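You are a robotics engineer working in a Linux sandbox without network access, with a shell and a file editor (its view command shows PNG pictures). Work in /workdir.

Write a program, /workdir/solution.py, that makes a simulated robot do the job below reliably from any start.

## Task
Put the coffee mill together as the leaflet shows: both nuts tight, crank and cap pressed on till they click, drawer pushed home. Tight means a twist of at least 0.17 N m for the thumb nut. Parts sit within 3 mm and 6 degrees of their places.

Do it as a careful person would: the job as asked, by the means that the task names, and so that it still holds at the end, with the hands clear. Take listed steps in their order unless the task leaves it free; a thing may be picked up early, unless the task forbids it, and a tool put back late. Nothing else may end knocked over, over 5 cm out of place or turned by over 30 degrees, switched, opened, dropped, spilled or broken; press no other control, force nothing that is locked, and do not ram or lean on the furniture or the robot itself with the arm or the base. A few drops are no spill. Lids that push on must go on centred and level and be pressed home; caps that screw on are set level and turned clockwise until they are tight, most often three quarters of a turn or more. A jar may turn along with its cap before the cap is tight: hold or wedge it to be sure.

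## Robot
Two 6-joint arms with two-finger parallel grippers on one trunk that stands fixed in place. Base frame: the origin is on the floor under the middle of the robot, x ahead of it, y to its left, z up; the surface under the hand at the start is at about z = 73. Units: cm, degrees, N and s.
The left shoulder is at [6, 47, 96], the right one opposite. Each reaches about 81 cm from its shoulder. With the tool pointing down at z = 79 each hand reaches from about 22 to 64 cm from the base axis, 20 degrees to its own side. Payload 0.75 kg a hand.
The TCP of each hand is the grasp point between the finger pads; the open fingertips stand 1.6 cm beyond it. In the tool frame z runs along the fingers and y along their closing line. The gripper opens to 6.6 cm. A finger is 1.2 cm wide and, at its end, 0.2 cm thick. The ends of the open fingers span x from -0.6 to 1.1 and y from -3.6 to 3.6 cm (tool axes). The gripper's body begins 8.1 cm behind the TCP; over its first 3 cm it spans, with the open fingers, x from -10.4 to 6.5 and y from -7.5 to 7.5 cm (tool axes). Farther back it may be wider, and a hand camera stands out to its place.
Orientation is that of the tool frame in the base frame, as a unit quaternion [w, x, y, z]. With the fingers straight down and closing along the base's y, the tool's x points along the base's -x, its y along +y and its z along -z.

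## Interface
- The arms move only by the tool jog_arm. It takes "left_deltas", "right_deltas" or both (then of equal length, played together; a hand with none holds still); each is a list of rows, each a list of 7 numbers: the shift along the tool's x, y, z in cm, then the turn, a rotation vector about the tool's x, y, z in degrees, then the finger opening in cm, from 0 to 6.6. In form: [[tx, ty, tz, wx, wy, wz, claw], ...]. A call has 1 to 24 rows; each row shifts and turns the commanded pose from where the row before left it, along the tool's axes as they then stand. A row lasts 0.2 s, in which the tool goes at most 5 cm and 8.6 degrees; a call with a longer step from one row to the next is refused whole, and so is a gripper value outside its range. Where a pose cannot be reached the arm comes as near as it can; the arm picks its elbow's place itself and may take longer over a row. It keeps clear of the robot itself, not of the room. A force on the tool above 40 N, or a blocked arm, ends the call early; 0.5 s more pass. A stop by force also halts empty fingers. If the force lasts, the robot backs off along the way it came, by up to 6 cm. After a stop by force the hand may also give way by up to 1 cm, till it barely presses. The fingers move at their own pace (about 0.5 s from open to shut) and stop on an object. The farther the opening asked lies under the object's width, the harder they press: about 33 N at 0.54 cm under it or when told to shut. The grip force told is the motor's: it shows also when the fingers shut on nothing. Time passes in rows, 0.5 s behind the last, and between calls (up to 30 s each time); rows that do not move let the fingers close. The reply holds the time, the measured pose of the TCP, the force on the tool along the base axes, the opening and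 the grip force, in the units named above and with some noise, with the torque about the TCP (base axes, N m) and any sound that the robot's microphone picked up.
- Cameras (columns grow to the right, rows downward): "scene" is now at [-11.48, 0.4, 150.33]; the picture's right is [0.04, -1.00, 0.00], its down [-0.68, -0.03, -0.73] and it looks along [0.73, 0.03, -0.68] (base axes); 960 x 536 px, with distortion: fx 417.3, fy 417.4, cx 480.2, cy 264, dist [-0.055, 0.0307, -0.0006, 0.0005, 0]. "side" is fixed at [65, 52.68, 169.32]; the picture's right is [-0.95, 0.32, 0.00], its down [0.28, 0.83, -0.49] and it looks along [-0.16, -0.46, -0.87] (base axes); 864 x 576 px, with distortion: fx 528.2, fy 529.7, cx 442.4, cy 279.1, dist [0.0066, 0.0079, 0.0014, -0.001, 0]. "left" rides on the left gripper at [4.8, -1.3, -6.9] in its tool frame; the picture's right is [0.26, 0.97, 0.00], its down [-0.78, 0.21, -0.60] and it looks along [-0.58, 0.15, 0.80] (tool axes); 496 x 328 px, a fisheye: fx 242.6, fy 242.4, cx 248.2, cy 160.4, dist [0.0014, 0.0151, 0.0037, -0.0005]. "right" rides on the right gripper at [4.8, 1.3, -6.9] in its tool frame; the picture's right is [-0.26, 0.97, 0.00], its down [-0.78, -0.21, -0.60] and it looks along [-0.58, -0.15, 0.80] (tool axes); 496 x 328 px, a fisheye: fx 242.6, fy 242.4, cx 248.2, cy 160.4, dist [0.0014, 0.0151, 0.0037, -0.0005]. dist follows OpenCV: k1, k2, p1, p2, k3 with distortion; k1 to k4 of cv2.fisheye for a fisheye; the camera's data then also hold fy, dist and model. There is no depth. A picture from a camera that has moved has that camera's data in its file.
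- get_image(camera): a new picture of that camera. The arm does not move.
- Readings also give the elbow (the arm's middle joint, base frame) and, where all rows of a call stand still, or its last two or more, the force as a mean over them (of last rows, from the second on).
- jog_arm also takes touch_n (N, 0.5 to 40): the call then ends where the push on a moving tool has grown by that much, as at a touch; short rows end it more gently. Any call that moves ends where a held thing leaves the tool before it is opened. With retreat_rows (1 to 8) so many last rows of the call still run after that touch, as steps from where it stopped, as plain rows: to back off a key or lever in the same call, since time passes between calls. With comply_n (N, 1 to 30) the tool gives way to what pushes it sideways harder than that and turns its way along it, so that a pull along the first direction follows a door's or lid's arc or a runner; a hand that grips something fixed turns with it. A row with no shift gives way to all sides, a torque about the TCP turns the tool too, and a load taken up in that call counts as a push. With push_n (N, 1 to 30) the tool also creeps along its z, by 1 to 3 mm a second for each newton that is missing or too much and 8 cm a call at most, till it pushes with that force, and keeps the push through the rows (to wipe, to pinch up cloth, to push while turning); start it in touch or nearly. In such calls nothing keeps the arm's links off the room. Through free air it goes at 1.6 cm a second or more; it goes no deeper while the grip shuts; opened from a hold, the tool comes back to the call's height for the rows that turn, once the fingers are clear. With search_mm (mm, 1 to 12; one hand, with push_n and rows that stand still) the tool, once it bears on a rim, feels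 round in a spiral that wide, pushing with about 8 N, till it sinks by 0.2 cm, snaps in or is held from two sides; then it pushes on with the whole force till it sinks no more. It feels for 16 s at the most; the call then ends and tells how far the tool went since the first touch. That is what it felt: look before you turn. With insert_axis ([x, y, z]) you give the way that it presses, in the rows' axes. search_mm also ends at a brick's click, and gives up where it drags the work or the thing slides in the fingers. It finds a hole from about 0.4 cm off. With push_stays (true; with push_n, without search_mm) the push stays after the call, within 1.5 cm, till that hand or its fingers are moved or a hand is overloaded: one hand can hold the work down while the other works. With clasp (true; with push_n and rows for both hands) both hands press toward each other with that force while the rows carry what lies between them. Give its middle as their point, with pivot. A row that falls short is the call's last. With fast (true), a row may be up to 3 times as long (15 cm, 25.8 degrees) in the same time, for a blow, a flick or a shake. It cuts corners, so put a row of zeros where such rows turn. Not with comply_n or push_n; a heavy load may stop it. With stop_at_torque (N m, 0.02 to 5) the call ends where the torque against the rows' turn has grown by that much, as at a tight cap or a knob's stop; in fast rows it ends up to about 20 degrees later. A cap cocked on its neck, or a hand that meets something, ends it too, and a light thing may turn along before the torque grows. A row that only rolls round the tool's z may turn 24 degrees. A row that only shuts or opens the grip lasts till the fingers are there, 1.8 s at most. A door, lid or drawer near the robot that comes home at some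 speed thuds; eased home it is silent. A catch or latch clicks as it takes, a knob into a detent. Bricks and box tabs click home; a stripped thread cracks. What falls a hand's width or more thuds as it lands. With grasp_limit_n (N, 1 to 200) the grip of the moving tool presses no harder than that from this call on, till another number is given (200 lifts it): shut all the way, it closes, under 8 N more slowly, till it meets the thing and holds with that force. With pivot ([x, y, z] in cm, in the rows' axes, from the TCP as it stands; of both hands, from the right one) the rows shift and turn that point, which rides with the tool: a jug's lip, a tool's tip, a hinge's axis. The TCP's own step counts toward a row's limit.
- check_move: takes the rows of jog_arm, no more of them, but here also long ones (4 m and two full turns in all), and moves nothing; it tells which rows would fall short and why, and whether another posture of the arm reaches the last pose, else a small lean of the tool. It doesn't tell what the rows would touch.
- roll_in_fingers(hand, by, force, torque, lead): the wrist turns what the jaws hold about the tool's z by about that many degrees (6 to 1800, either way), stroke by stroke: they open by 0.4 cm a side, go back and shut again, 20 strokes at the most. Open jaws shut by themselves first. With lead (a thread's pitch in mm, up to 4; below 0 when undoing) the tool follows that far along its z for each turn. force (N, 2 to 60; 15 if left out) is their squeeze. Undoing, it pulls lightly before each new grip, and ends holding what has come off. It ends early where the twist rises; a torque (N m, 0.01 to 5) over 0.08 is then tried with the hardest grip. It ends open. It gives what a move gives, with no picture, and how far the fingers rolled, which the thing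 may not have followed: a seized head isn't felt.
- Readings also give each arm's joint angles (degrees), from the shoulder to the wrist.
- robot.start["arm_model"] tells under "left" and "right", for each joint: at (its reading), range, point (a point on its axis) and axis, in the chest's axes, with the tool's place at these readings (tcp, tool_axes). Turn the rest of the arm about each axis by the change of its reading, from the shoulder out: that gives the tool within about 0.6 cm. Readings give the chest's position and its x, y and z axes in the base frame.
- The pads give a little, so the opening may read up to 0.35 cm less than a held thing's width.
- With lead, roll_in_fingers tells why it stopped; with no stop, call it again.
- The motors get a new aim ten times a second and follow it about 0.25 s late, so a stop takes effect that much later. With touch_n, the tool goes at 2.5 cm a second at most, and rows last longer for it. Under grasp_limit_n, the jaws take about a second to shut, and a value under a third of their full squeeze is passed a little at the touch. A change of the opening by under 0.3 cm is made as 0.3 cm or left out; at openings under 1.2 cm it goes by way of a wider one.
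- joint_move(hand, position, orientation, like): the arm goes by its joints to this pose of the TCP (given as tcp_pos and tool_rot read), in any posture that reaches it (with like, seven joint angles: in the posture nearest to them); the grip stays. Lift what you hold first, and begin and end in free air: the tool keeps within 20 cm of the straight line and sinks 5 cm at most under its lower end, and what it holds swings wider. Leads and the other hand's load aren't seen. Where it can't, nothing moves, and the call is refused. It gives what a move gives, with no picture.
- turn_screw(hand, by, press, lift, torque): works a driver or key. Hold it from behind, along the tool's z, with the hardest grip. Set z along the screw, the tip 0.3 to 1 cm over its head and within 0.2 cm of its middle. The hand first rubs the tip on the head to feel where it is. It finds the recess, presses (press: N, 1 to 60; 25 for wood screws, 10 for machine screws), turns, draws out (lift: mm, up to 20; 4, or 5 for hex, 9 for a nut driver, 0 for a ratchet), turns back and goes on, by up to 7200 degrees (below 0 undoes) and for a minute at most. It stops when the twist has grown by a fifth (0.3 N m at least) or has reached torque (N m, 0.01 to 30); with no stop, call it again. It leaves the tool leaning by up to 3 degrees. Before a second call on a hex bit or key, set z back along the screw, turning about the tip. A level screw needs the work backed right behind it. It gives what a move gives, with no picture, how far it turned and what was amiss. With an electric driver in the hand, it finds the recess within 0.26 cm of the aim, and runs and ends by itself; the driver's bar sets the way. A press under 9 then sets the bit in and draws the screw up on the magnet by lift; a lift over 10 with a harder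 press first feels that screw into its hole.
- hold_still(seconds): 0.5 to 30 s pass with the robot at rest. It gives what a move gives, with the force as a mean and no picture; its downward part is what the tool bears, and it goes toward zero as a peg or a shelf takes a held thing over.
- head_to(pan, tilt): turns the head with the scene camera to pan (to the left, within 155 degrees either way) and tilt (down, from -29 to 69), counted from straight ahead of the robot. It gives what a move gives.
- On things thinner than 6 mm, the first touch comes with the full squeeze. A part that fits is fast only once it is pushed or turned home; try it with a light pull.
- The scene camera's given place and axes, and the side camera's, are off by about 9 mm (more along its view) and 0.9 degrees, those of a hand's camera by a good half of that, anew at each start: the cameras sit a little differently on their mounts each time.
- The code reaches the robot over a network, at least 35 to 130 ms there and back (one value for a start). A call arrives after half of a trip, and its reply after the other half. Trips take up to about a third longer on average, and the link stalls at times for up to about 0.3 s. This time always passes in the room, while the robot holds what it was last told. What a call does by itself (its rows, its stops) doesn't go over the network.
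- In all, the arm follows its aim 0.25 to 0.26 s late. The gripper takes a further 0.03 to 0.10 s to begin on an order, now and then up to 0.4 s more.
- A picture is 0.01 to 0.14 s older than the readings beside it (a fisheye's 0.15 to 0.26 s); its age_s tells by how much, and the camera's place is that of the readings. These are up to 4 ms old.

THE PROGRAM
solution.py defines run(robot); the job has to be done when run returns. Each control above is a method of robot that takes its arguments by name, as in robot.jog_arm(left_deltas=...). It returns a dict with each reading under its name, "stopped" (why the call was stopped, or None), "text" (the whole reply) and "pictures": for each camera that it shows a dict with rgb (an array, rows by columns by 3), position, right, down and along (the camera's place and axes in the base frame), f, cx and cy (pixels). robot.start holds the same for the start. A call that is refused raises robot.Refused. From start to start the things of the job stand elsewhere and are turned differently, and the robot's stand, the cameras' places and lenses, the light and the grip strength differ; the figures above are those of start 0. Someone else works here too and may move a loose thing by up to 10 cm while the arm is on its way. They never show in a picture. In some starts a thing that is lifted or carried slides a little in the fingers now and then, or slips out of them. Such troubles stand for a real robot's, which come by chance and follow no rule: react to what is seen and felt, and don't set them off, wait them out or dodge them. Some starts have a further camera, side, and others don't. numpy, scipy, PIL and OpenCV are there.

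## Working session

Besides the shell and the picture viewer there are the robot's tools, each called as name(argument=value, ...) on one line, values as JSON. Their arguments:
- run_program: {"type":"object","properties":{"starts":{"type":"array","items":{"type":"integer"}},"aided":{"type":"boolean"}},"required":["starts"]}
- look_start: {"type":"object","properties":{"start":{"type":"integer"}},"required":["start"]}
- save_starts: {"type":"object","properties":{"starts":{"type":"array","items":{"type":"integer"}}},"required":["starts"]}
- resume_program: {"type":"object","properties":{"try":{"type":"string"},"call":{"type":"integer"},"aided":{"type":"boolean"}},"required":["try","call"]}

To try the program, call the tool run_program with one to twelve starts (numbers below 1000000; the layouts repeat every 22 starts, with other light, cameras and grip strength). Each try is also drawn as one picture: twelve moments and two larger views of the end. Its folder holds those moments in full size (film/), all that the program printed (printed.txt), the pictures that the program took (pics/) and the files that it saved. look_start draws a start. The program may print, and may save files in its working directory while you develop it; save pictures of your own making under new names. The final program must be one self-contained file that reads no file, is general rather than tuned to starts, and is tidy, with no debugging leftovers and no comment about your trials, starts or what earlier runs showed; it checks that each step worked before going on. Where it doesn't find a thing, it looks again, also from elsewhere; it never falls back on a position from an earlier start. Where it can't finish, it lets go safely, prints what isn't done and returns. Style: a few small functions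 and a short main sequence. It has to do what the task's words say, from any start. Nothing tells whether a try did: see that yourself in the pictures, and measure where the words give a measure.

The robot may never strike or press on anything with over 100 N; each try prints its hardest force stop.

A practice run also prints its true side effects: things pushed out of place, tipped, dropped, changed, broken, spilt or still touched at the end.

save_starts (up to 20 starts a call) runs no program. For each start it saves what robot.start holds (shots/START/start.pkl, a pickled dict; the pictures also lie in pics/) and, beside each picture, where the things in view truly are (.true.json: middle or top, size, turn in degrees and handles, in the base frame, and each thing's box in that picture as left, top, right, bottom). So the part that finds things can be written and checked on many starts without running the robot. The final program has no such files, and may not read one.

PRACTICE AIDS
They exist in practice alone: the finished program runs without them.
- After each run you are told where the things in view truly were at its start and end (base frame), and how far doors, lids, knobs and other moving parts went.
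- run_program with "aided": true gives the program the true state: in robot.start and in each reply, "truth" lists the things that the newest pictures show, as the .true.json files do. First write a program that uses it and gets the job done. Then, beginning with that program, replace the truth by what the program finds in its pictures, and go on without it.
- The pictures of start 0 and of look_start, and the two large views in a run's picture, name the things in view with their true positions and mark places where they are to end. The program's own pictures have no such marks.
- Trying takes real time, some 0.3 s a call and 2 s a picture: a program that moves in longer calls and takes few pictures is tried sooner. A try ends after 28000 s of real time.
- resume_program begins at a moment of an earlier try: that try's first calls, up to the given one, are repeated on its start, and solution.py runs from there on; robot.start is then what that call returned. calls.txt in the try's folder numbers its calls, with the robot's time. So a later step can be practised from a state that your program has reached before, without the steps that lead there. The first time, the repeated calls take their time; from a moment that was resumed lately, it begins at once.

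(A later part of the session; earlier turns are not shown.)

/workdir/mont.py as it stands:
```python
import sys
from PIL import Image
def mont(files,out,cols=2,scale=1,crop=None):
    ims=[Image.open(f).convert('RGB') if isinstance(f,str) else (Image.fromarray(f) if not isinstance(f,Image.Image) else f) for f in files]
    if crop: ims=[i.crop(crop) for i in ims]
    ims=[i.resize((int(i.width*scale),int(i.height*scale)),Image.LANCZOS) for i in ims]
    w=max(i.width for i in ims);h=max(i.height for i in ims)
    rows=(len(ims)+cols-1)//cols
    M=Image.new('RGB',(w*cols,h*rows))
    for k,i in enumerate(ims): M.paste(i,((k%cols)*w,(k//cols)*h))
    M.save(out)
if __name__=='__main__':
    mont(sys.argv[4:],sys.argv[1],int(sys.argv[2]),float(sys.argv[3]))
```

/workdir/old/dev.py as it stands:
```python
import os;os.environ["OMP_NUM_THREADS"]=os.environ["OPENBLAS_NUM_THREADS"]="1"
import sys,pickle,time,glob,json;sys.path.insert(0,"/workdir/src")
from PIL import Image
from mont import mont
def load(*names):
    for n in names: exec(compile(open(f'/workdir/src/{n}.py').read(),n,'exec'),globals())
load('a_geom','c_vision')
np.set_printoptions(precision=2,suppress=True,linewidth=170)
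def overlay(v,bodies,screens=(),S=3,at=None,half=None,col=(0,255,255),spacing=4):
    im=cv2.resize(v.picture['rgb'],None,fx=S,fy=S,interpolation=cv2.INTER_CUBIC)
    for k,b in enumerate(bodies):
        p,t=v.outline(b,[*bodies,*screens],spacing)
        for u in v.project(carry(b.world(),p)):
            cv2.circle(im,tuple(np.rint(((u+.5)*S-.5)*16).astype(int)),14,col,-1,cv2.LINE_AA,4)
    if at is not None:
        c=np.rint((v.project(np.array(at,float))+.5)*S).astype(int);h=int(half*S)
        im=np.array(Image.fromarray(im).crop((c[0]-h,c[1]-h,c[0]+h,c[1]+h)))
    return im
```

```bash
cd /workdir; cat src/e_plan.py src/f_calib.py
```

```text
# ---------------------------------------------------------------- the bench: what stands where, and how to get round it

ROOM = Shape(block("", (-30, 19.5), (-62, 62), (0, 84)),          # the robot's own stand
             block("", (0, 120), (-90, -60), (0, 200)),           # the wall on the right
             block("", (56, 120), (-90, 90), (124, 200)))         # the cupboard overhead
SURROUNDS = Shape(block("", (-60, 60), (-90, 90), (-20, TABLE)),  # in the board's frame: the table and the leaflet
                  Hull("", [(x, y, z) for y in (-8, 52) for x, z in ((14, TABLE), (24, 26), (40, 26), (40, TABLE))]))
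GRADE = np.r_[np.clip(0.15 + 0.1 * (FINGERTIP - BALLS[:, 2]), 0, 1.3), [1.5] * 5]    # room wanted round each ball


class Part(Body):
    def __init__(self, kind, pose):
        super().__init__(kind.shape, pose)
        self.kind, self.seated = kind, False

    def centre(self):
        return carry(self.world(), self.shape.middle)


def distances(points, bodies, limit=7.0):
    """How far each point is from the nearest body, up to limit."""
    flat = points.reshape(-1, 3)
    found = np.full(len(flat), limit)
    for body in bodies:
        for solid in body.shape.solids:
            T = body.world() @ solid.at
            corners = carry(T, solid.corners)
            low, high = corners.min(0) - limit, corners.max(0) + limit
            near = np.flatnonzero((flat[:, 1] > low[1]) & (flat[:, 1] < high[1]) & (flat[:, 2] < high[2]))
            near = near[(flat[near, 0] > low[0]) & (flat[near, 0] < high[0])]
            if len(near):
                found[near] = np.minimum(found[near], solid.distance(carry(inv(T), flat[near])))
    return found.reshape(points.shape[:-1])


class Bench:
    def __init__(self, robot):
        self.robot, self.parts, self.random = robot, [], np.random.default_rng(0)
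        self.arms = [Arm(robot, side) for side in ("left", "right")]
        self.board = Body(BOARD, shift([55, 0, 74.5]))
        self.mill = Body(BOX, np.eye(4), parent=self.board)
        self.furniture = [Body(ROOM, np.eye(4)), Body(SURROUNDS, np.eye(4), parent=self.board)]

    def other(self, arm):
        return self.arms[1 - self.arms.index(arm)]

    def things(self, but=None):
        return [self.mill, self.board] + [part for part in self.parts if part is not but]

    def seated(self):
        return [part for part in self.parts if part.seated]

    def snap(self, arm):
        """A view from the arm's camera."""
        picture = self.robot.get_image(camera=arm.side)["pictures"][arm.side]
        arm.note(camera_pose(picture) @ inv(arm.given_mount))
        other = self.other(arm)
        screens = self.things() + arm.fingers + other.fingers + [Body(PALM, other.hand.pose)]
        return View(picture, Body(None, arm.mount, parent=arm.hand), screens)

    def room(self, arm, q):
        """The least free room round the arm and its load at each of these joints."""
        centres, radii = arm.balls(q, arm.gap)
        if arm.load:
            skin = carry(arm.load.pose, arm.load.shape.edges(99 * Z + X, 2.0)[0])
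            centres, radii = np.concatenate([centres, carry(arm.pose_at(q), skin)], -2), np.r_[radii, np.zeros(len(skin))]
        other = self.other(arm)
        others, sizes = other.balls(other.q, other.gap)
        apart = (cdist(centres.reshape(-1, 3), others) - sizes).min(1).reshape(centres.shape[:-1]) - 1.5
        return (np.minimum(distances(centres, self.things(but=arm.load) + self.furniture), apart) - radii).min(-1)

    def travel(self, arm, goal):
        """Takes the arm to these joints by the safest of several ways: straight, or over the top at some height."""
        def raised(q, height):
            lifts = q + np.outer(np.arange(40), [0, -1.5, 0.6, 0, 0, 0])
            return lifts[np.argmax(place(arm.pose_at(lifts))[:, 2] > height)]

        def risk(path):
            legs = [(a, b, np.abs(b - a) @ [1, 1, 1, 0.3, 0.3, 0.2]) for a, b in zip([arm.q] + path, path)]
            q = np.concatenate([np.linspace(a, b, int(length / 2.5) + 2)[1:] for a, b, length in legs])
            room = self.room(arm, q)
            return np.exp(-room / 0.6).sum() + 0.003 * len(q), room.min()

        paths = [[goal]] + [[raised(arm.q, height), raised(goal, height), goal] for height in range(84, 113, 7)]
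        (_, room), path = min(((risk(path), path) for path in paths), key=lambda option: option[0])
        if room < min(0, self.room(arm, arm.q[None])[0] - 0.1):
            raise Trouble(f"no free way for the {arm.side} arm")
        for q in path:
            if np.abs(q - arm.q).max() > 0.5 and not (q is not goal and np.array_equal(q, goal)):
                arm.follow([q], 3.0 if arm.load else 4.0)

    def park(self, arm):
        self.travel(arm, arm.joints_for(shift([33, 0.85 * arm.shoulder[1], 104]) @ aim(0, 0)))

    def viewpoint(self, arm, target, azimuth, elevation, distance):
        """Joints from which the arm's camera sees target from about that direction and distance, or None."""
        count, draw = 5000, self.random.uniform
        turns = aim(bearing(target - arm.shoulder) + draw(-90, 90, count), draw(0, 65, count), draw(-170, 170, count))
        rays = turns[:, :3, :3] @ arm.mount[:3, :3] @ unit(np.array([0, -0.17, 1]))
        spans = distance + self.random.exponential(3, count)
        eyes = target - spans[:, None] * rays
        q = arm.joints_for(shift(eyes) @ turns @ shift(-place(arm.mount)))
        cost = angle_between(rays, axis_z(aim(azimuth, 90 - elevation))) + 2.5 * spans + 10 * strain(q) + 0.02 * np.abs(q - arm.q).sum(1)
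        best = [i for i in np.argsort(cost)[:400] if cost[i] < np.inf]
        screens = [b for b in self.things() if b.shape.distance(carry(inv(b.world()), target[None]))[0] > 0.6]
        for first in range(0, len(best), 25):
            some = best[first:first + 25]
            sight = distances(np.linspace(eyes[some], target, 24)[:-2], screens).min(0)
            free = np.flatnonzero((self.room(arm, q[some]) > 1.8) & (sight > 0.2))
            if len(free):
                return q[some[free[0]]]
        return None

    def look(self, arm, target, azimuth, elevation, distance):
        q = self.viewpoint(arm, target, azimuth, elevation, distance)
        if q is None:
            return None
        self.travel(arm, q)
        return self.snap(arm)

    def hand_costs(self, arm, hands, gaps, shifts, bodies, least=0.3):
        """What it costs to bring the hand, open by gaps, to each of these poses from each of the shifts away."""
        cost = np.where(axis_z(hands)[:, 2] < -0.3, 0.0, np.inf)
        gaps, tight = np.broadcast_to(gaps, cost.shape), np.full(len(cost), np.inf)
        for away in shifts:
            live = np.flatnonzero(cost < np.inf)
            q = arm.joints_for(shift(away) @ hands[live]) if len(live) else np.zeros((0, 6))
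            cost[live] += strain(q) / len(shifts)
            live, q = live[cost[live] < np.inf], q[cost[live] < np.inf]
            if not len(live):
                break
            centres, radii = arm.balls(q, gaps[live])
            tight[live] = np.minimum(tight[live], ((distances(centres, bodies, 5.5) - radii) / GRADE).min(1))
            cost[tight < least] = np.inf
        return cost + 3 * np.exp(-1.5 * np.maximum(tight, -1))

    def grasp_costs(self, arm, part, pose, shifts, allowed):
        """For each allowed grasp of the part at pose: its lowest cost over the part's turns, and that hand pose."""
        kind = part.kind
        hands = pose @ kind.turns[:, None] @ kind.grasps
        cost = np.full(hands.shape[:2], np.inf)
        cost[:, allowed] = self.hand_costs(
            arm, hands[:, allowed].reshape(-1, 4, 4), np.tile(opening(kind.widths[allowed]), len(hands)), shifts,
            self.things(but=part) + self.furniture + [Body(kind.shape, pose)]).reshape(len(hands), -1)
        return cost.min(0) + 0.15 / kind.depths, hands[cost.argmin(0), np.arange(len(kind.grasps))]

    def free_spot(self, part):
        """The roomiest place on the table that both hands reach."""
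        spots = np.array([(x, y, place(self.board.pose)[2] + TABLE) for x in (30, 31.5, 33) for y in np.arange(-14, 15, 2)])
        room = distances(spots + 2 * Z, [p for p in self.parts if p is not part], 13.0)
        return spots[np.argmax(room - 0.12 * np.abs(spots[:, 1]) - 0.2 * np.abs(spots[:, 0] - 31))]

    def stopovers(self, part):
        """Poses in which the part may be set down to be taken anew."""
        kind, spot = part.kind, self.free_spot(part)
        poses = [spin(Z, yaw) for yaw in ([0] if len(kind.turns) > 2 else range(0, 360 // len(kind.turns), 30))]
        if axis_z(part.world())[2] < -0.5 and kind is not COLLAR:
            poses += [spin(Z, yaw) @ kind.rests[1] for yaw in range(0, 360, 45)]
        return [resting(kind, turned, spot) for turned in poses]

    def plan(self, part, seat):
        """The first move of the cheapest chain that takes the part to its seat: arm, grasp, hand pose, next pose."""
        kind, every = part.kind, np.ones(len(part.kind.grasps), bool)
        lifts = np.outer([0, 1.2, 3.5], Z)
        taken = [self.grasp_costs(arm, part, part.world(), lifts, every) for arm in self.arms]
        nodes = [np.array([cost for cost, _ in taken]),
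                 np.array([self.grasp_costs(arm, part, seat, seating_shifts(kind), kind.seating)[0] for arm in self.arms])]
        poses = [part.world(), seat]
        if (nodes[0] + nodes[1]).min() > STOPOVER_COST + 1.5:
            poses += self.stopovers(part)
            nodes += [np.array([self.grasp_costs(arm, part, pose, lifts[::2], every)[0] for arm in self.arms]) for pose in poses[2:]]
        moves = np.array([[(a + b).min() + STOPOVER_COST for b in nodes] for a in nodes])
        total = moves[0] + shortest_path(moves, directed=False, indices=1)
        step = 1 + np.argmin(total[1:])
        if total[step] == np.inf:
            raise Trouble(f"no way to take the {kind.name}")
        side, grasp = np.unravel_index(np.argmin(nodes[0] + nodes[step]), nodes[0].shape)
        return self.arms[side], grasp, taken[side][1][grasp], poses[step]


STOPOVER_COST = 1.5


def opening(width):
    return np.minimum(width + 1.4, WIDE_OPEN)


def seating_shifts(kind):
    top = kind.gates[0] + 2
    return np.outer(np.linspace(0, top, int(top / 2.5) + 2), kind.way)


def resting(kind, turned, spot):
    """The pose of a part that is turned so and lies with its middle over spot."""
    corners = carry(turned, kind.shape.corners)
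    return shift(spot - np.r_[carry(turned, kind.shape.middle)[:2], corners[:, 2].min()]) @ turned


# ---------------------------------------------------------------- finding the mill and calibrating against it


def best_fit(sightings, body, poses, reaches):
    """Fits from each of these poses of body and keeps the best; returns its support."""
    results = []
    for body.pose in poses:
        results.append((fit(sightings, reaches), body.pose))
    body.pose = max(results, key=lambda result: result[0])[1]
    return fit(sightings, (3, 2, 2))


def register(view, mover, bodies, reach):
    """Corrects mover, which is or carries the view's camera, so that the bodies fit the picture."""
    start, eye, guesses = mover.pose, inv(mover.world()) @ view.camera.world(), []
    for roll in np.linspace(-1, 1, 5) * reach / 7:
        mover.pose = start @ eye @ spin(Z, roll) @ inv(eye)
        (right, down), score = slide(view, bodies, reach)
        guesses.append((score, mover.pose @ eye @ turn(np.degrees([down, -right, 0]) / view.f) @ inv(eye)))
    guesses.sort(key=lambda guess: -guess[0])
    return best_fit([(view, body) for body in bodies], mover, [pose for _, pose in guesses[:3]], (10, 8, 6, 6, 4, 4))


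def recentre(view, body, reach):
    """Shifts a body across the line of sight to where the picture shows it, at most `reach` pixels away."""
    pixels, _ = slide(view, [body], reach)
    middle = carry(body.world(), body.shape.middle)
    slope = (view.project(middle + 0.1 * np.eye(3)) - view.project(middle)).T / 0.1
    return shift(np.linalg.pinv(slope) @ pixels) @ body.pose


def scene_view(bench, pan=0, tilt=48):
    bench.robot.head_to(pan=pan, tilt=tilt)
    picture = bench.robot.get_image(camera="scene")["pictures"]["scene"]
    return View(picture, Body(None, camera_pose(picture), (0.9, 0.9)), [bench.mill, bench.board])


def find_board(bench):
    """Finds the board, with the box on it, in the head camera's picture."""
    for pan, tilt in ((0, 48), (12, 40), (-12, 55)):
        view, board, guesses = scene_view(bench, pan, tilt), bench.board, []
        height = place(board.pose)[2]
        for x, y in itertools.product((48, 56, 64), range(-24, 25, 8)):
            board.pose = shift([x, y, height])
            pixels, score = slide(view, [bench.mill, board], 22)
            guesses.append((score, shift(view.point_at(view.project(place(board.pose)) + pixels, height))))
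        guesses.sort(key=lambda guess: -guess[0])
        view.camera.loosen(None)
        board.loosen((30, 30, 1, 0.5, 0.5, 4))
        support = best_fit([(view, bench.mill), (view, board)], board, [pose for _, pose in guesses[:4]], (8, 6, 4, 3))
        board.pose = shift([*view.point_at(view.project(place(board.pose)), height)]) @ spin(Z, bearing(board.pose[:, 0]))
        board.loosen(None)
        if support > 0.35:
            return
    raise Trouble("the mill's box was not found")


def calibrate_camera(bench, arm):
    """Finds where the hand's camera sits from how it sees the fingers."""
    camera, sightings = Body(None, arm.mount, (0.7, 0.4)), []
    for claw in (2.0, 5.5):
        arm.grip(claw)
        picture = bench.snap(arm).picture
        fingers = [Body(finger.shape, finger.pose) for finger in arm.fingers]
        view = View(picture, camera, fingers)
        sightings += [(view, finger) for finger in fingers[:2]]
    starts = shift(list(itertools.product((-0.7, 0, 0.7), repeat=3))) @ arm.mount
    best_fit(sightings, camera, starts, (18, 14, 10, 6, 4, 3))
    arm.mount = camera.pose


def adjust_arms(bench, sights, board):
    """Finds the joint offsets, tool offsets and place of the board that explain the sights best."""
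    spreads = np.r_[([1.5] * 6 + [0.3] * 3 + [1.2] * 3) * 2, 2, 2, 0.4, 0.05, 0.05, 1.5]

    def residuals(x):
        step = x * spreads
        for arm, own in zip(bench.arms, step[:24].reshape(2, 12)):
            arm.bias, arm.tool = own[:6], nudge(TOOL, own[6:])
        bench.board.pose = nudge(board, step[24:])
        misses = [weight @ difference(bench.board.pose @ seen, arm.pose_at(q)) for arm, q, seen, weight in sights]
        return np.concatenate([x] + [miss / (1 + miss @ miss / 12) ** 0.25 for miss in misses])

    residuals(least_squares(residuals, np.zeros(len(spreads)), ftol=1e-3).x)
    for arm in bench.arms:
        arm.note(arm.told)


def calibrate_arms(bench):
    """Each hand looks at the mill from several sides; the joints' readings are then corrected to agree with that."""
    board, sights = bench.board.pose, []
    bench.furniture.append(Body(Shape(block("", (-24, 18), (-48, 48), (TABLE, 11))), np.eye(4), parent=bench.board))
    for arm in bench.arms:
        side = np.sign(arm.shoulder[1])
        for point, azimuth, elevation, distance in CALIBRATION_VIEWS:
            view = bench.look(arm, carry(bench.board.pose, np.multiply(point, [1, side, 1])), -side * azimuth, elevation, distance)
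            known = sum(sight[0] is arm for sight in sights)
            if view and register(view, arm.hand, bench.things(), 45 if known < 2 else 20) > 0.4:
                weight = np.linalg.cholesky(inv(arm.hand.spread + np.diag(np.repeat([0.05, 0.15], 3) ** 2))).T
                sights.append((arm, arm.q, inv(bench.board.pose) @ arm.hand.pose, weight))
                adjust_arms(bench, sights, board)
        if sum(sight[0] is arm for sight in sights) < 4:
            raise Trouble(f"the {arm.side} camera did not make out the mill")
        arm.doubt = (0.12, 0.3)
        bench.park(arm)
    bench.furniture.pop()


CALIBRATION_VIEWS = [((-2, 0, 5), 30, 45, 28), ((-3, 0, 7), 45, 65, 18), ((-3, 0, 7), 10, 35, 20), ((0, 0, 7), 75, 40, 18),
                     ((-3, 0, 7), 45, 25, 18), ((-6, 0, 3), 0, 55, 26), ((0, 14, 2), 60, 55, 30), ((-3, 22, 0), 20, 60, 32)]
```

```bash
cd /workdir; cat src/g_job.py src/y_tools.py src/z_debug.py; cat x5.py
```

```text
# ---------------------------------------------------------------- handling one part


def is_holding(arm, width):
    return -0.55 < arm.gap - width < 0.35


def pick(bench, arm, part, grasp, hand):
    """Takes the part with this grasp and lifts it."""
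    held, width = inv(part.world()) @ hand, part.kind.widths[grasp]
    arm.grip(opening(width))
    back = -3.5 * axis_z(hand) + 1.5 * Z
    bench.travel(arm, arm.joints_for(shift(back + 1.5 * Z) @ hand))
    views = list(part.views)
    for away, reach in ((back, 20), (1.1 * Z, 10)):
        arm.move_straight(shift(away) @ arm.corrected(part.world() @ held))
        views.append(bench.snap(arm))
        poses = [part.pose, recentre(views[-1], part, reach)]
        if best_fit([(views[-1], part.loosen((0.3, 2)))], part, poses, (6, 4, 3, 2)) < 0.3:
            raise Trouble(f"the {part.kind.name} is not where it was")
        arm.hand.pose, part.pose = part.anchor @ inv(part.pose) @ arm.hand.pose, part.anchor
        fit([(view, part.loosen((1, 2))) for view in views], (3, 2, 2))
    if arm.ease(arm.corrected(part.world() @ held), tolerance=0.15):
        arm.grip(0, grasp_limit_n=200)
    if not is_holding(arm, width):
        arm.grip(opening(width))
        arm.withdraw(4 * Z)
        raise Trouble(f"the fingers missed the {part.kind.name}")
    part.pose, part.parent, arm.load, arm.width = inv(arm.hand.pose) @ part.world(), arm.hand, part, width
    pinch = carry(part.pose @ held, np.zeros(3))
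    part.pose = shift(-pinch[1] * Y) @ part.pose
    arm.withdraw(4 * Z)
    part.held_support = 0.55
    study_load(bench, arm)


def study_load(bench, arm):
    """Checks that the load is still in the fingers and sees how it sits there, even if it has slid."""
    part = arm.load
    if not is_holding(arm, arm.width):
        raise Trouble(f"the {part.kind.name} slipped out of the fingers")
    view, was = bench.snap(arm), part.pose
    support = fit([(view, part.loosen((0.2, 0.1, 0.2, 1.5, 3, 1.5)))], (6, 4, 3, 2))
    seen, pivot = part.pose, shift(Z)
    if support < 0.8 * part.held_support:
        slid = [shift([x, 0, z]) @ pivot @ spin(Y, a) @ inv(pivot) @ was
                for x, z, a in itertools.product((-0.7, 0, 0.7), (-0.4, 0.3, 1), (-12, 0, 12))]
        if best_fit([(view, part.loosen((1, 0.1, 1, 2, 15, 2)))], part, slid, (12, 8, 6, 4)) < support + 0.05:
            part.pose = seen
    part.held_support = max(support, part.support)
    return view


def release(arm, away):
    part = arm.load
    part.pose, part.parent, arm.load = part.world(), None, None
    part.loosen(None)
    arm.grip(opening(arm.width))
    arm.withdraw(away)


def hand_for(bench, arm, pose, shifts):
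    """The best hand pose that puts the load at pose, or at one that is as good."""
    part = arm.load
    hands = pose @ part.kind.turns @ inv(part.pose)
    costs = bench.hand_costs(arm, hands, opening(arm.width), shifts, bench.things(but=part) + bench.furniture, -0.3)
    if costs.min() == np.inf:
        raise Trouble(f"the {part.kind.name} sits badly in the fingers")
    return hands[costs.argmin()]


def set_down(bench, arm, pose):
    hand = hand_for(bench, arm, pose, [0.4 * Z, 3 * Z])
    bench.travel(arm, arm.joints_for(shift(4 * Z) @ hand))
    arm.move_straight(shift(Z) @ hand)
    arm.ease(shift(-0.5 * Z) @ hand, tolerance=0.1, pace=0.25, give=0.3)
    release(arm, 4 * Z)


def fetch(bench, kind, seat):
    """Gets a part of this kind into a hand that can seat it, by way of the table if need be."""
    for _ in range(5):
        part = locate(bench, kind)
        goal = bench.mill.world() @ seat
        arm, grasp, hand, pose = bench.plan(part, goal)
        make_way(bench, arm)
        pick(bench, arm, part, grasp, hand)
        if pose is goal:
            return arm
        set_down(bench, arm, pose)
    raise Trouble(f"the {kind.name} would not come to lie right")


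def make_way(bench, arm):
    bench.park(bench.other(arm))


# ---------------------------------------------------------------- putting a part in its place


def watch(bench, arm, point):
    """Posts the other hand so that its camera sees point from across this hand's line of sight."""
    other = bench.other(arm)
    sight = bearing(point - carry(arm.hand.pose, place(arm.mount)))
    azimuth = min((sight + 75, sight - 75, sight + 105, sight - 105), key=lambda a: abs(wrap(a - bearing(point - other.shoulder))))
    other.grip(WIDE_OPEN)
    q = bench.viewpoint(other, point, azimuth, 15, 15)
    if q is not None:
        bench.travel(other, q)


def track(bench, views, *bodies):
    """Fits the mill, which may have slid, and these bodies to the views."""
    bench.mill.loosen((0.2, 0.2, 0.01, 0.01, 0.01, 1))
    fit(itertools.product(views, [bench.mill, *bench.seated(), *bodies]), (6, 4, 4, 3, 2, 2))
    bench.mill.loosen(None)


def measure(bench, arm, seat):
    """Sees from both hands how the load stands to its seat: the seat by the arm's readings, and the distance left."""
    part = arm.load
    views = [study_load(bench, arm), bench.snap(bench.other(arm))]
    track(bench, views, part.loosen((0.15, 0.05, 0.15, 1, 2, 1)))
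    left = (place(inv(bench.mill.world()) @ part.world()) - place(seat)) @ part.kind.way
    return arm.corrected(bench.mill.world() @ seat), left


def pass_gate(bench, arm, seat, gate):
    """Lines the load up before a narrow place and takes it through, feeling for the way where it catches."""
    part, way = arm.load, bench.mill.world()[:3, :3] @ arm.load.kind.way
    goal = bench.mill.world() @ seat
    watch(bench, arm, place(goal) + gate * way)
    for attempt in range(4):
        hover = shift((gate + 1.1) * way) @ goal
        if attempt or norm(place(hover) - place(part.world())) > 1.5:
            arm.move_straight(hover @ inv(part.pose))
        goal, left = measure(bench, arm, seat)
        arm.ease(shift((gate + 0.35) * way) @ goal, part.pose, way, 0.07)
        goal, left = measure(bench, arm, seat)
        if not arm.ease(shift((gate - 0.5) * way) @ goal, part.pose, way, 0.06, 0.2):
            goal, left = measure(bench, arm, seat)
            if left > gate - 0.3:
                arm.push(-way, 6, 3, search_mm=4)
        goal, left = measure(bench, arm, seat)
        if left < gate - 0.25:
            return goal
    raise Trouble(f"the {part.kind.name} would not go on")


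def insert(bench, arm, seat):
    """Takes the load through its gates as far as it goes under a light push. Returns its seat and the distance left."""
    part, kind = arm.load, arm.load.kind
    way = bench.mill.world()[:3, :3] @ kind.way
    hand = hand_for(bench, arm, bench.mill.world() @ seat, seating_shifts(kind))
    seat = inv(bench.mill.world()) @ hand @ part.pose
    bench.travel(arm, arm.joints_for(shift((kind.gates[0] + 3) * way) @ hand))
    for gate in kind.gates:
        goal = pass_gate(bench, arm, seat, gate)
    arm.ease(shift(-0.3 * way) @ goal, part.pose, way, give=0.6)
    return seat, measure(bench, arm, seat)[1]


def leave(bench, arm):
    """Lets go of the load as a part of the mill."""
    part = arm.load
    release(arm, 4 * part.kind.way)
    part.pose, part.parent, part.seated = inv(bench.mill.world()) @ part.pose, bench.mill, True


# ---------------------------------------------------------------- screwing a nut down


def swing(bench, arm, nut, seat):
    """The best clockwise run of grasps round the nut, in the frame of its seat, and its merit."""
    angles = np.arange(360, 0, -7.5)
    grasps = shift(1.15 * Z) @ spin(Y, 180 + np.r_[-60:-23:4, 24:61:4]) @ shift((0.5 - FINGERTIP) * Z)
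    grasps = spin(Z, angles) @ grasps[:, None]
    bodies = bench.things(but=nut) + bench.furniture
    costs = bench.hand_costs(arm, bench.mill.world() @ seat @ grasps.reshape(-1, 4, 4), NUT_OPENING, [0 * Z, 0.8 * Z], bodies)
    costs = np.tile(costs.reshape(len(grasps), -1), 2)
    merits = np.array([[count / (1 + np.max(costs[:, first:first + count + 1], axis=1)) ** 2
                        for first in range(len(angles))] for count in range(17)])
    count, first, lean = np.unravel_index(merits.argmax(), merits.shape)
    return np.roll(grasps[lean], -first, 0)[:count + 1], merits.max()


def hold_down(bench, arm, others, sizes):
    """Presses the box onto the board with the shut fingers, keeping clear of these balls."""
    count, draw = 3000, bench.random.uniform
    spots = np.c_[draw(-4.9, 4.9, (count, 2)), np.full(count, BOX_TOP + 0.5)]
    spots = carry(bench.mill.world(), spots)
    turns = aim(bearing(spots - arm.shoulder) + draw(-50, 50, count), draw(15, 60, count), draw(-180, 180, count))
    hands = shift(spots) @ turns @ shift(-FINGERTIP * Z)
    costs = bench.hand_costs(arm, hands, 0, [0 * Z, 4 * Z], bench.things() + bench.furniture)
    costs[distances(spots, bench.seated()) < 1.3] = np.inf
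    for i in np.flatnonzero(costs < np.inf):
        centres, radii = arm.balls(arm.joints_for(hands[i]), 0)
        costs[i] += 3 * np.exp(-((cdist(centres, others) - sizes).min(1) - radii).min() / 2)
    if costs.min() > 5:
        raise Trouble("there is no room to hold the box")
    hand = hands[costs.argmin()]
    arm.grip(0)
    bench.travel(arm, arm.joints_for(shift(4 * Z) @ hand))
    arm.move_straight(shift(0.5 * Z) @ hand)
    arm.ease(shift(-Z) @ hand, give=0.5)
    arm.push(-Z, 20, push_stays=True)


def screw_down(bench, nut, seat):
    """Turns the nut stroke by stroke until it is tight, while the other hand holds the box."""
    seat = shift(-THREAD * Z) @ seat
    arm, (grasps, merit) = max(((arm, swing(bench, arm, nut, seat)) for arm in bench.arms), key=lambda option: option[1][1])
    holder = bench.other(arm)
    hands = bench.mill.world() @ seat @ grasps
    log('swing', arm.side, len(grasps), merit, 'tilt', angle_between(axis_z(hands[0]), -Z), [arm.joints_for(hands[k]) for k in (0, len(hands) // 2, -1)])
    centres, radii = arm.balls(arm.joints_for(hands[::2]), NUT_OPENING)
    bench.park(arm)
    hold_down(bench, holder, centres.reshape(-1, 3), np.tile(radii, len(centres)))
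    arm.grip(NUT_OPENING)
    bench.travel(arm, arm.joints_for(shift(4 * Z) @ hands[0]))
    arm.move_straight(shift(1.5 * Z) @ hands[0])
    torque = 0.15
    for stroke in range(STROKES):
        if stroke % 4 == 0 or stopped:
            nut.loosen((0.02, 0.02, 0.15, 0.1, 0.1, 0.1))
            view = bench.snap(arm)
            track(bench, [view])
            height = (place(nut.pose) - place(seat))[2]
            hands = arm.corrected(bench.mill.world() @ shift(height * Z) @ seat) @ grasps
            nut_report(bench, arm, nut, seat, view, height)
        if norm(place(hands[0]) - arm.position()) > 0.25:
            arm.ease(hands[0], tolerance=0.15)
        e0 = place(hands[0]) - arm.position()
        arm.grip(0)
        stopped = arm.follow(arm.joints_for(hands[1:]), 9, stop_at_torque=torque)
        reached = angle_between(hands[:, :3, 1], arm.hand.anchor[:3, 1]).argmin()
        log('stroke', stroke, torque, reached, 'err', e0, place(hands[reached]) - arm.position(), 'gap', arm.gap, 'M', arm.reply[arm.side + '_torque'], 'F', arm.force, stopped)
        arm.grip(NUT_OPENING)
        if stopped:
            torque += 0.05
            if torque > 0.6:
                break
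        arm.follow(arm.joints_for(hands[reached::-1]), 9)
        if height < 0.16 and not stopped and torque > 0.27:
            STROKE_LOG.append(1)
            if len(STROKE_LOG) > 2: break
    nut_report(bench, arm, nut, seat, bench.snap(arm), height)
    for hand in (arm, holder):
        hand.withdraw(4 * Z)


NUT_OPENING, STROKES, STROKE_LOG = 3.6, 32, []


KINDS = {k.name: k for k, _ in STEPS}
def overlay(v,bodies,S=3,at=None,half=None,col=(0,255,255),spacing=4):
    from PIL import Image
    im=cv2.resize(v.picture['rgb'],None,fx=S,fy=S,interpolation=cv2.INTER_CUBIC)
    for k,b in enumerate(bodies):
        p,t=v.outline(b,spacing)
        for u in v.project(carry(b.world(),p)):
            cv2.circle(im,tuple(np.rint(((u+.5)*S-.5)*16).astype(int)),12,col,-1,cv2.LINE_AA,4)
    if at is not None:
        c=np.rint((v.project(np.array(at,float))+.5)*S).astype(int);h=int(half*S)
        im=np.array(Image.fromarray(im).crop((c[0]-h,c[1]-h,c[0]+h,c[1]+h)))
    return im
def true_mill(truth):
    t=[t for t in truth if t['name']=='mill box'][0];return shift([t['centre'][0],t['centre'][1],74.5])@spin(Z,t['yaw']+90)
def true_poses(t,F):
    """candidate poses of a truth entry, the most likely first"""
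    k=KINDS[t['name']];mid=shift(-k.shape.middle);c=shift(t['centre']);yaw=t['yaw']+(180 if k is DRAWER else 0)*0
    if t['tilt'] in (0,180): Ts=[c@spin(Z,yaw+a)@spin(X,t['tilt'])@mid for a in ((0,180) if k is DRAWER else (0,))];return Ts
    if k is CRANK and t['tilt']>60: Ts=[c@spin(Z,yaw)@spin(Y,a)@spin(X,s*t['tilt'])@mid for s in(1,-1) for a in range(-15,16,3)]
    elif t['tilt']>80: Ts=[c@spin(Z,yaw+a)@spin(X,t['tilt'])@mid for a in range(0,360,15)]
    else: Ts=[c@spin(Z,a)@spin(X,t['tilt'])@spin(Z,yaw+b-a)@mid for a in range(0,360,10) for b in ((0,180) if k is DRAWER else (0,))]
    G=[Body(BOARD,F),Body(Shape(SURROUNDS.solids[0]),F)];pts=np.r_[k.shape.corners,k.shape.edges(99*Z+X,.3)[0]]
    def pen(T):
        d=np.array([distances(carry(T,pts),[g]).min() for g in G]);return abs(d.min())+(.3*abs(d.max()) if t['tilt']<80 else 0)
    return sorted(Ts,key=pen)


import os, pickle, time, traceback
from PIL import Image
np.set_printoptions(precision=2, suppress=True, linewidth=200)
LOGF = open('log.txt', 'w')
T0 = time.time()
def log(*a):
    print('%4d %4.0f' % (Spy.count, time.time() - T0), *a, file=LOGF, flush=True)
class Spy:
    count = 0; truth = {}; pic = 0; rows = []
    def __init__(s, robot):
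        s.robot, s.start, s.Refused = robot, robot.start, robot.Refused
        s.see(robot.start)
    def see(s, d):
        if d.get('truth'):
            Spy.last = d['truth']
            for name in {t['name'] for t in d['truth']}:
                ts = [t for t in d['truth'] if t['name'] == name]
                if name != 'thumb nut' or len(ts) == 2 or name not in Spy.truth: Spy.truth[name] = ts
    def __getattr__(s, name):
        f = getattr(s.robot, name)
        def call(**k):
            d = f(**k); Spy.count += 1; s.see(d)
            if name == 'jog_arm':
                side = 'left' if 'left_deltas' in k else 'right'; rows = k[side + '_deltas']
                Spy.rows.append((side, rows, {a: b for a, b in k.items() if 'deltas' not in a}, {a: b for a, b in d.items() if a.startswith(side) or a in ('stopped', 'time_s')}))
                extra = {a: b for a, b in d.items() if b and a not in ('text', 'truth', 'pictures', 'time_s') and not a.startswith(('left', 'right', 'chest', 'head'))}
                odd = [l for l in d['text'].split('\n') if l and not l.startswith(('left', 'right', 'chest', 'head', 'time_s'))]
                opts = {a: b for a, b in k.items() if 'deltas' not in a}
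                log('   jog', side[0], len(rows), 'claw', round(rows[-1][6], 2), opts or '', 'pos', d[side + '_tcp_pos'], 'F', d[side + '_ft_force'], 'M', d[side + '_torque'], 'gap', d[side + '_finger_gap'], d[side + '_finger_force'], '!!' + str(odd) if odd else '')
            elif name == 'get_image': Spy.pic += 1
            return d
        return call
def traced(f, show=lambda *a, **k: ''):
    def g(*a, **k):
        log('>', f.__name__, show(*a, **k))
        return f(*a, **k)
    g.__name__ = f.__name__
    return g
def shot(tag, views, bodies, at, half=90):
    ims = [overlay(v, bodies, S=3, at=at, half=half) for v in views]
    Image.fromarray(np.concatenate(ims, 1)).save('o_%04d_%s.jpg' % (Spy.count, tag), quality=85)
def pose_text(T): return '%s tilt %.1f@%.0f yaw %.1f' % (place(T), angle_between(axis_z(T), Z), bearing(axis_z(T)), bearing(T[:, 0]))
def true_local(name):
    M = true_mill(Spy.truth['mill box'])
    return [carry(inv(M), np.array(t['centre'])).round(1).tolist() + [t['tilt']] for t in Spy.truth.get(name, [])]
_track = track
def track(bench, views, *bodies):
    _track(bench, views, *bodies); bench.views = views
_measure = measure
def measure(bench, arm, seat):
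    r = _measure(bench, arm, seat); p = arm.load; M = inv(bench.mill.world())
    log('  measure', p.kind.name, 'off', difference(M @ p.world(), seat), 'sup %.2f box %.2f' % (p.support, bench.mill.support), 'moved', difference(p.pose, p.anchor)[[0, 2, 4]],
        'hand', difference(arm.hand.pose, arm.hand.anchor)[:3], 'mill', difference(bench.mill.pose, np.eye(4))[[0, 1, 5]], 'true', min(true_local(p.kind.name), key=lambda t: norm(t[:3] - place(seat))), 'est', carry(M, p.centre()))
    shot('measure', bench.views, [bench.mill, p] + bench.seated(), place(p.world()))
    return r
def nut_report(bench, arm, nut, seat, view, height):
    t = min(Spy.truth['thumb nut'], key=lambda t: norm(t['centre'] - nut.centre())); b = Spy.truth['mill box'][0]
    log('  nut height %.2f sup %.2f' % (height, nut.support), 'true', t['centre'], t['yaw'], t['tilt'], 'box', b['centre'], b['yaw'], 'mill', difference(bench.mill.pose, np.eye(4))[[0, 1, 5]])
    shot('nut', [view], [bench.mill] + bench.seated(), nut.centre())
_study = study_load
def study_load(bench, arm):
    v = _study(bench, arm); p = arm.load
    log('  study', p.kind.name, 'sup %.2f' % p.support, 'moved', difference(p.pose, p.anchor), 'gap', arm.gap)
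    shot('study', [v], [p], p.centre(), 110); return v
_snap = Bench.snap
def snap(self, arm):
    self.view = _snap(self, arm); return self.view
Bench.snap = snap
_ease = Arm.ease
def ease(self, goal, *a, **k):
    tip = a[0] if a else np.eye(4); c = Spy.count; e = place(goal) - place(self.hand.anchor @ tip); ok = _ease(self, goal, *a, **k); log('  eased', ok, Spy.count - c, e, 'left', difference(goal, self.hand.anchor @ tip)); return ok
Arm.ease = ease
_follow = Arm.follow
def follow(self, path, *a, **k):
    r = _follow(self, path, *a, **k); log('  followed', self.side, 'q', self.q.round(0), 'miss', path[-1] - self.q, place(self.pose_at(path[-1])) - self.position()); return r
Arm.follow = follow
pick = traced(pick, lambda b, arm, part, g, hand: '%s %s tilt %.0f az %.0f %s depth %.2f' % (arm.side, part.kind.name, angle_between(axis_z(hand), -Z), bearing(axis_z(hand)), '^' if hand[2, 0] > 0 else 'v', part.kind.depths[g]))
set_down, insert, release, hold_down = map(traced, (set_down, insert, release, hold_down)); pass_gate = traced(pass_gate, lambda b, a, s, g: g)

def locate(bench, kind):
    part = min([p for p in bench.parts if p.kind is kind and not p.seated], key=lambda p: -p.centre()[1])
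    t = min(Spy.truth[kind.name], key=lambda t: norm(t['centre'] - part.centre())); part.pose = bench.board.pose @ inv(Spy.F) @ true_poses(t, Spy.F)[0]
    arm = min(bench.arms, key=lambda a: norm(a.shoulder - part.centre()))
    make_way(bench, arm); arm.grip(WIDE_OPEN)
    az = bearing(part.centre() - arm.shoulder)
    views = [v for v in (bench.look(arm, part.centre(), az + d, e, 11 + kind.shape.radius) for d, e in ((-40, 55), (40, 50))) if v]
    t = min(Spy.truth[kind.name], key=lambda t: norm(t['centre'] - part.centre()))
    D = bench.board.pose @ inv(Spy.F); poses = [D @ T for T in true_poses(t, Spy.F)[:8]]; res = []
    for part.pose in poses:
        part.loosen((0.3, 4)); res.append((fit([(v, part) for v in views]), part.pose))
    part.pose = max(res, key=lambda r: r[0])[1]; part.loosen((0.3, 4)); s = fit([(v, part) for v in views], (3, 2, 2))
    log('  locate', kind.name, 'sup %.2f' % s, pose_text(part.pose), 'err', carry(inv(D), part.centre()) - t['centre'], 'true tilt', t['tilt'], [difference(v.camera.parent.pose, v.camera.parent.anchor) for v in views])
    shot('locate', views, [part], part.centre(), 70); part.views = views
    return part

def finish(bench, arm, seat, left):
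    part = arm.load; way = bench.mill.world()[:3, :3] @ part.kind.way
    if part.kind in (CRANK, CAP, DRAWER):
        for force in (8, 15, 22, 30):
            arm.push(-way, force); text = arm.reply['text']; measure(bench, arm, seat)
            if 'click' in text: break
    leave(bench, arm)
    if part.kind is NUT:
        part.pose = shift(left * Z) @ seat; checkpoint(bench, Spy.step + .5)
        if SCREW(): screw_down(bench, part, seat)
def SCREW(): return True
def checkpoint(bench, step):
    keep = [a.robot for a in bench.arms]
    for o in (bench, *bench.arms): o.robot = None
    bench.view = bench.views = None
    for a in bench.arms: a.reply = None
    for p in bench.parts: p.views = []; p.kind = p.kind.name
    pickle.dump(dict(bench=pack(bench), step=step, count=Spy.count, F=Spy.F, truth=Spy.truth), open('ck_%s.pkl' % step, 'wb'))
    for p in bench.parts: p.kind = KINDS[p.kind]
    for o in (bench, *bench.arms): o.robot = keep[0]
    log('CHECKPOINT', step, 'call', Spy.count)
def pack(b):
    return dict(mill=b.mill.pose, board=b.board.pose, parts=[(p.kind, p.pose, p.seated) for p in b.parts], arms=[{k: getattr(a, k) for k in ('bias', 'tool', 'doubt', 'claw', 'sent', 'given_mount', 'mount')} for a in b.arms])
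def restore(robot, path):
    D = pickle.load(open(path, 'rb')); s = D['bench']; Spy.count, Spy.F = D['count'], D['F']; Spy.truth = {**D['truth'], **Spy.truth}
    robot.start = dict(robot.start, pictures={k: dict(position=np.zeros(3), right=X, down=Y, along=Z) for k in ('left', 'right')})
    if 'left_tcp_pos' not in robot.start: robot.start = dict(robot.hold_still(seconds=0.5), pictures=robot.start['pictures'])
    b = Bench(robot); b.mill.pose = s['mill']; b.board.pose = s['board']
    for a, d in zip(b.arms, s['arms']): a.__dict__.update(d); a.read(robot.start)
    for k, T, seated in s['parts']: p = Part(KINDS[k], T); p.seated = seated; p.parent = b.mill if seated else None; b.parts.append(p)
    return b, D['step']

def run(robot):
    robot = Spy(robot)
    try:
        if RESUME and robot.start.get('time_s', 1) > 0: bench, first = restore(robot, RESUME)
        else:
            bench, first = Bench(robot), 0; Spy.key = Spy.truth['burr spindle'][0]['centre'][0]
            for arm in bench.arms: bench.park(arm)
            find_board(bench); Spy.F = true_mill(Spy.truth['mill box'])
            for arm in bench.arms: calibrate_camera(bench, arm); log('mount', difference(arm.mount, inv(TOOL) @ arm.given_mount))
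            calibrate_arms(bench)
            for arm in bench.arms: log('bias', arm.bias, difference(arm.tool, TOOL))
            log('mill', difference(bench.board.pose, Spy.F)); D = bench.board.pose @ inv(Spy.F)
            bench.parts = [Part(KINDS[n], D @ true_poses(t, Spy.F)[0]) for n, ts in Spy.truth.items() if n in KINDS for t in ts]
        if first % 1:
            seat = NUT.seats[STEPS[int(first)][1]]; first = int(first) + 1
            screw_down(bench, min(bench.seated(), key=lambda p: norm(place(p.pose) - place(seat))), seat)
        for Spy.step, (kind, i) in list(enumerate(STEPS))[first:LAST]:
            checkpoint(bench, Spy.step)
            arm = fetch(bench, kind, kind.seats[i])
            finish(bench, arm, *insert(bench, arm, kind.seats[i]))
        checkpoint(bench, LAST)
    except Exception:
        log(traceback.format_exc()); print(traceback.format_exc()[-150:])
    pickle.dump((Spy.rows, {k: v for k, v in robot.start.items() if k != 'pictures'}), open('rows.pkl', 'wb'))
def SCREW(): return Spy.key==61.7 and Spy.step==3
_finish=finish
def finish(bench,arm,seat,left):
    _finish(bench,arm,seat,left)
    if SCREW(): raise Trouble('enough')
```

```bash
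cd /workdir; ls runs | tail -12; cat lg.sh; tail -25 runs/023_start2/log.txt | cut -c1-260; tail -25 runs/023_start9/log.txt | cut -c1-260; cat dev.py; cat t_plan.py
```

```text
018_start0
018_start1
019_start0
020_start0
021_start0
021_start1
022_start2
022_start6
023_start11
023_start2
023_start6
023_start9
#!/bin/bash
# lg.sh run pattern-from [n]
grep -v "jog\|followed\|study" runs/$1/log.txt | grep -v '^  File\|^    [a-z~^]\|^     *[~^]' | sed -n "/$2/,\$p" | cut -c1-${4:-205} | head -${3:-40}
 453  341 CHECKPOINT 6 call 453
 454  342    jog l 21 claw 6.6  pos [34.43, 39.83, 103.47] F [8.0, -2.7, 1.0] M [0.0, -0.26, -0.01] gap 6.6 0.0 
 454  342   followed left q [-15. -13. 109.   1.  83. -10.] miss [-0.22 -0.29  0.44  0.07 -0.11 -0.45] [-0.19 -0.04 -0.09]
 455  343    jog r 2 claw 6.6  pos [54.95, 0.55, 92.15] F [3.7, 2.9, -5.8] M [0.11, -0.11, -0.16] gap 6.6 0.1 
 456  344    jog r 9 claw 6.6  pos [51.23, -2.18, 111.29] F [13.4, 8.9, 1.5] M [-0.05, 0.18, 0.15] gap 6.6 0.0 
 456  344   followed right q [ 36.  24.  66.  46.  40. -64.] miss [-0.08 -0.01  0.43  0.84 -0.17 -0.74] [-0.01 -0.01 -0.16]
 457  345    jog r 17 claw 6.6  pos [40.85, -12.8, 78.73] F [0.3, 0.2, 2.5] M [0.14, -0.04, 0.0] gap 6.6 0.1 
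 457  345   followed right q [ 50.  38.  88. -17.  51.  32.] miss [-0.03  0.   -0.04  0.11  0.28 -0.14] [-0.04 -0.06  0.01]
 459  346    jog r 5 claw 6.6  pos [40.86, -12.75, 83.49] F [7.6, 7.8, -4.2] M [0.19, -0.15, 0.13] gap 6.6 0.0 
 459  346   followed right q [ 50.  31.  91. -16.  51.  32.] miss [-0.02 -0.35  0.26 -0.03 -0.08 -0.13] [-0.02 -0.06  0.18]
 460  347    jog r 13 claw 6.6  pos [41.96, -14.72, 83.53] F [7.6, 6.6, -3.7] M [-0.21, 0.15, 0.04] gap 6.6 0.1 
 460  347   followed right q [ 40.  28.  95.   5.  46. -57.] miss [-0.08 -0.05  0.1  -0.13 -0.2  -0.3 ] [ 0.08 -0.07  0.  ]
 461  347    jog r 5 claw 6.6  pos [42.13, -14.64, 78.81] F [-6.5, -4.7, 2.5] M [0.01, 0.04, -0.02] gap 6.6 0.1 
 461  347   followed right q [ 40.  36.  92.   5.  45. -58.] miss [-0.01  0.13  0.1  -0.18  0.17  0.01] [-0.1  -0.14 -0.17]
 462  348   locate setting collar sup 0.79 [ 42.33 -12.43  75.24] tilt 0.5@-144 yaw -34.4 err [-0.11 -0.12  0.2 ] true tilt 0 [array([ 0.11, -0.05,  0.05, -0.01, -0.05, -0.01]), array([-0.11,  0.05, -0.05,  0.  ,  0.04,  0.03])]
 462  348 Traceback (most recent call last):
  File "solution.py", line 1408, in run
    arm = fetch(bench, kind, kind.seats[i])
  File "solution.py", line 1065, in fetch
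    arm, grasp, hand, pose = bench.plan(part, goal)
                             ~~~~~~~~~~^^^^^^^^^^^^
  File "solution.py", line 846, in plan
    raise Trouble(f"no way to take the {kind.name}")
<run_path>.Trouble: no way to take the setting collar

 461  355    jog l 3 claw 6.6  pos [32.73, 41.33, 103.63] F [7.7, -2.1, 1.5] M [0.06, -0.26, -0.02] gap 6.59 0.1 
 461  355   followed left q [-15. -14. 110.   3.  88. -11.] miss [-0.25 -0.04  0.05  0.11  0.16  0.14] [-0.1  -0.06 -0.  ]
 462  355    jog r 2 claw 6.6  pos [55.24, -5.18, 93.26] F [3.4, 1.0, -4.3] M [0.03, -0.08, -0.15] gap 6.59 0.0 
 463  356    jog r 7 claw 6.6  pos [52.71, -6.79, 105.66] F [11.0, 6.8, -0.4] M [0.12, -0.07, -0.11] gap 6.59 0.0 
 463  356   followed right q [ 32.  23.  75.  47.  40. 112.] miss [-0.03  0.67 -0.63 -0.39  0.6   0.14] [ 0.1   0.09 -0.38]
 464  357    jog r 24 claw 6.6  pos [43.43, -32.59, 81.41] F [8.7, 4.8, -3.8] M [-0.02, 0.22, -0.11] gap 6.59 0.0 
 465  358    jog r 5 claw 6.6  pos [40.9, -36.48, 79.68] F [8.2, 4.3, -5.1] M [-0.11, 0.25, -0.15] gap 6.59 0.0 
 465  358   followed right q [ 23.  19. 121. -18.  37.  36.] miss [ 0.08 -0.23  0.2  -0.23  0.18  0.38] [-0.12 -0.06  0.08]
 467  359    jog r 5 claw 6.6  pos [40.67, -36.62, 83.98] F [7.6, 2.8, -4.1] M [0.1, -0.14, -0.04] gap 6.59 0.0 
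 467  359   followed right q [ 23.  11. 124. -18.  37.  36.] miss [ 0.08 -0.08  0.22  0.07 -0.07 -0.07] [-0.13  0.02 -0.05]
 468  360    jog r 17 claw 6.6  pos [41.22, -40.72, 84.08] F [-7.1, 0.3, -0.4] M [-0.09, -0.12, -0.03] gap 6.59 0.0 
 468  360   followed right q [ -5.  17. 118.  34.  54. -61.] miss [-0.02 -0.01 -0.04 -0.07  0.15 -0.1 ] [-0.02 -0.01  0.03]
 469  361    jog r 4 claw 6.6  pos [41.42, -40.8, 79.8] F [-7.3, 1.3, 2.8] M [0.05, 0.12, 0.03] gap 6.59 0.0 
 469  361   followed right q [ -5.  26. 114.  34.  55. -61.] miss [ 0.09  0.05 -0.09  0.04 -0.07 -0.05] [ 0.07  0.04 -0.01]
 470  362   locate setting collar sup 0.69 [ 42.75 -38.4   74.75] tilt 0.9@-136 yaw -78.8 err [-0.1  -0.04  0.11] true tilt 0 [array([-0.  , -0.08, -0.03,  0.01, -0.01, -0.02]), array([0.01, 0.08, 0.02, 0.  , 0.01, 0.01])]
 470  362 Traceback (most recent call last):
  File "solution.py", line 1408, in run
    arm = fetch(bench, kind, kind.seats[i])
  File "solution.py", line 1065, in fetch
    arm, grasp, hand, pose = bench.plan(part, goal)
                             ~~~~~~~~~~^^^^^^^^^^^^
  File "solution.py", line 846, in plan
    raise Trouble(f"no way to take the {kind.name}")
<run_path>.Trouble: no way to take the setting collar

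import os;os.environ["OMP_NUM_THREADS"]=os.environ["OPENBLAS_NUM_THREADS"]="1"
import sys,pickle,time,glob,json
from PIL import Image
from mont import mont
for _f in sorted(glob.glob('/workdir/src/[a-g]_*.py')): exec(compile(open(_f).read(),_f,'exec'),globals())
np.set_printoptions(precision=2,suppress=True,linewidth=170)
exec(open('/workdir/src/y_tools.py').read(),globals())
class Fake:
    def __init__(s,n): s.start=pickle.load(open(f'/workdir/shots/{n}/start.pkl','rb'))
def truth_of(n):
    seen={}
    for f in sorted(glob.glob(f'/workdir/shots/{n}/pics/*.true.json')):
        for t in json.load(open(f))['things']: seen[(t['name'],tuple(t['centre']))]=t
    return list(seen.values())
from dev import *
for n in map(int,sys.argv[1:]):
    B=Bench(Fake(n));tr=truth_of(n);F=B.board.pose=true_mill(tr)
    B.parts=[Part(KINDS[t['name']],true_poses(t,F)[0]) for t in tr if t['name'] in KINDS]
    out=[];t0=time.time()
    for kind,i in STEPS:
        ps=[p for p in B.parts if p.kind is kind and not p.seated]
        if not ps:out.append(kind.name+' missing');continue
        p=ps[0];seat=F@kind.seats[i];s=kind.name.split()[1][:4]+':'
        for k in range(5):
            try:arm,g,hand,to=B.plan(p,seat)
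            except Trouble as e:s+='FAIL';break
            ok=np.zeros(len(kind.grasps),bool);ok[g]=1
            c1=B.grasp_costs(arm,p,p.pose,np.outer([0,1.2,3.5],Z),ok)[0][g];c2=B.grasp_costs(arm,p,to,seating_shifts(kind) if to is seat else np.outer([0,3.5],Z),ok)[0][g]
            s+='%s%.0f%s(%.1f,%.1f)'%(arm.side[0].upper(),angle_between(axis_z(hand),-Z),'^' if hand[2,0]>0 else 'v',c1,c2);p.pose=to
            if to is seat:break
        p.pose=seat;p.seated=True;out.append(s)
    print(n,'%.0fs'%(time.time()-t0),' '.join(out),flush=True)
```

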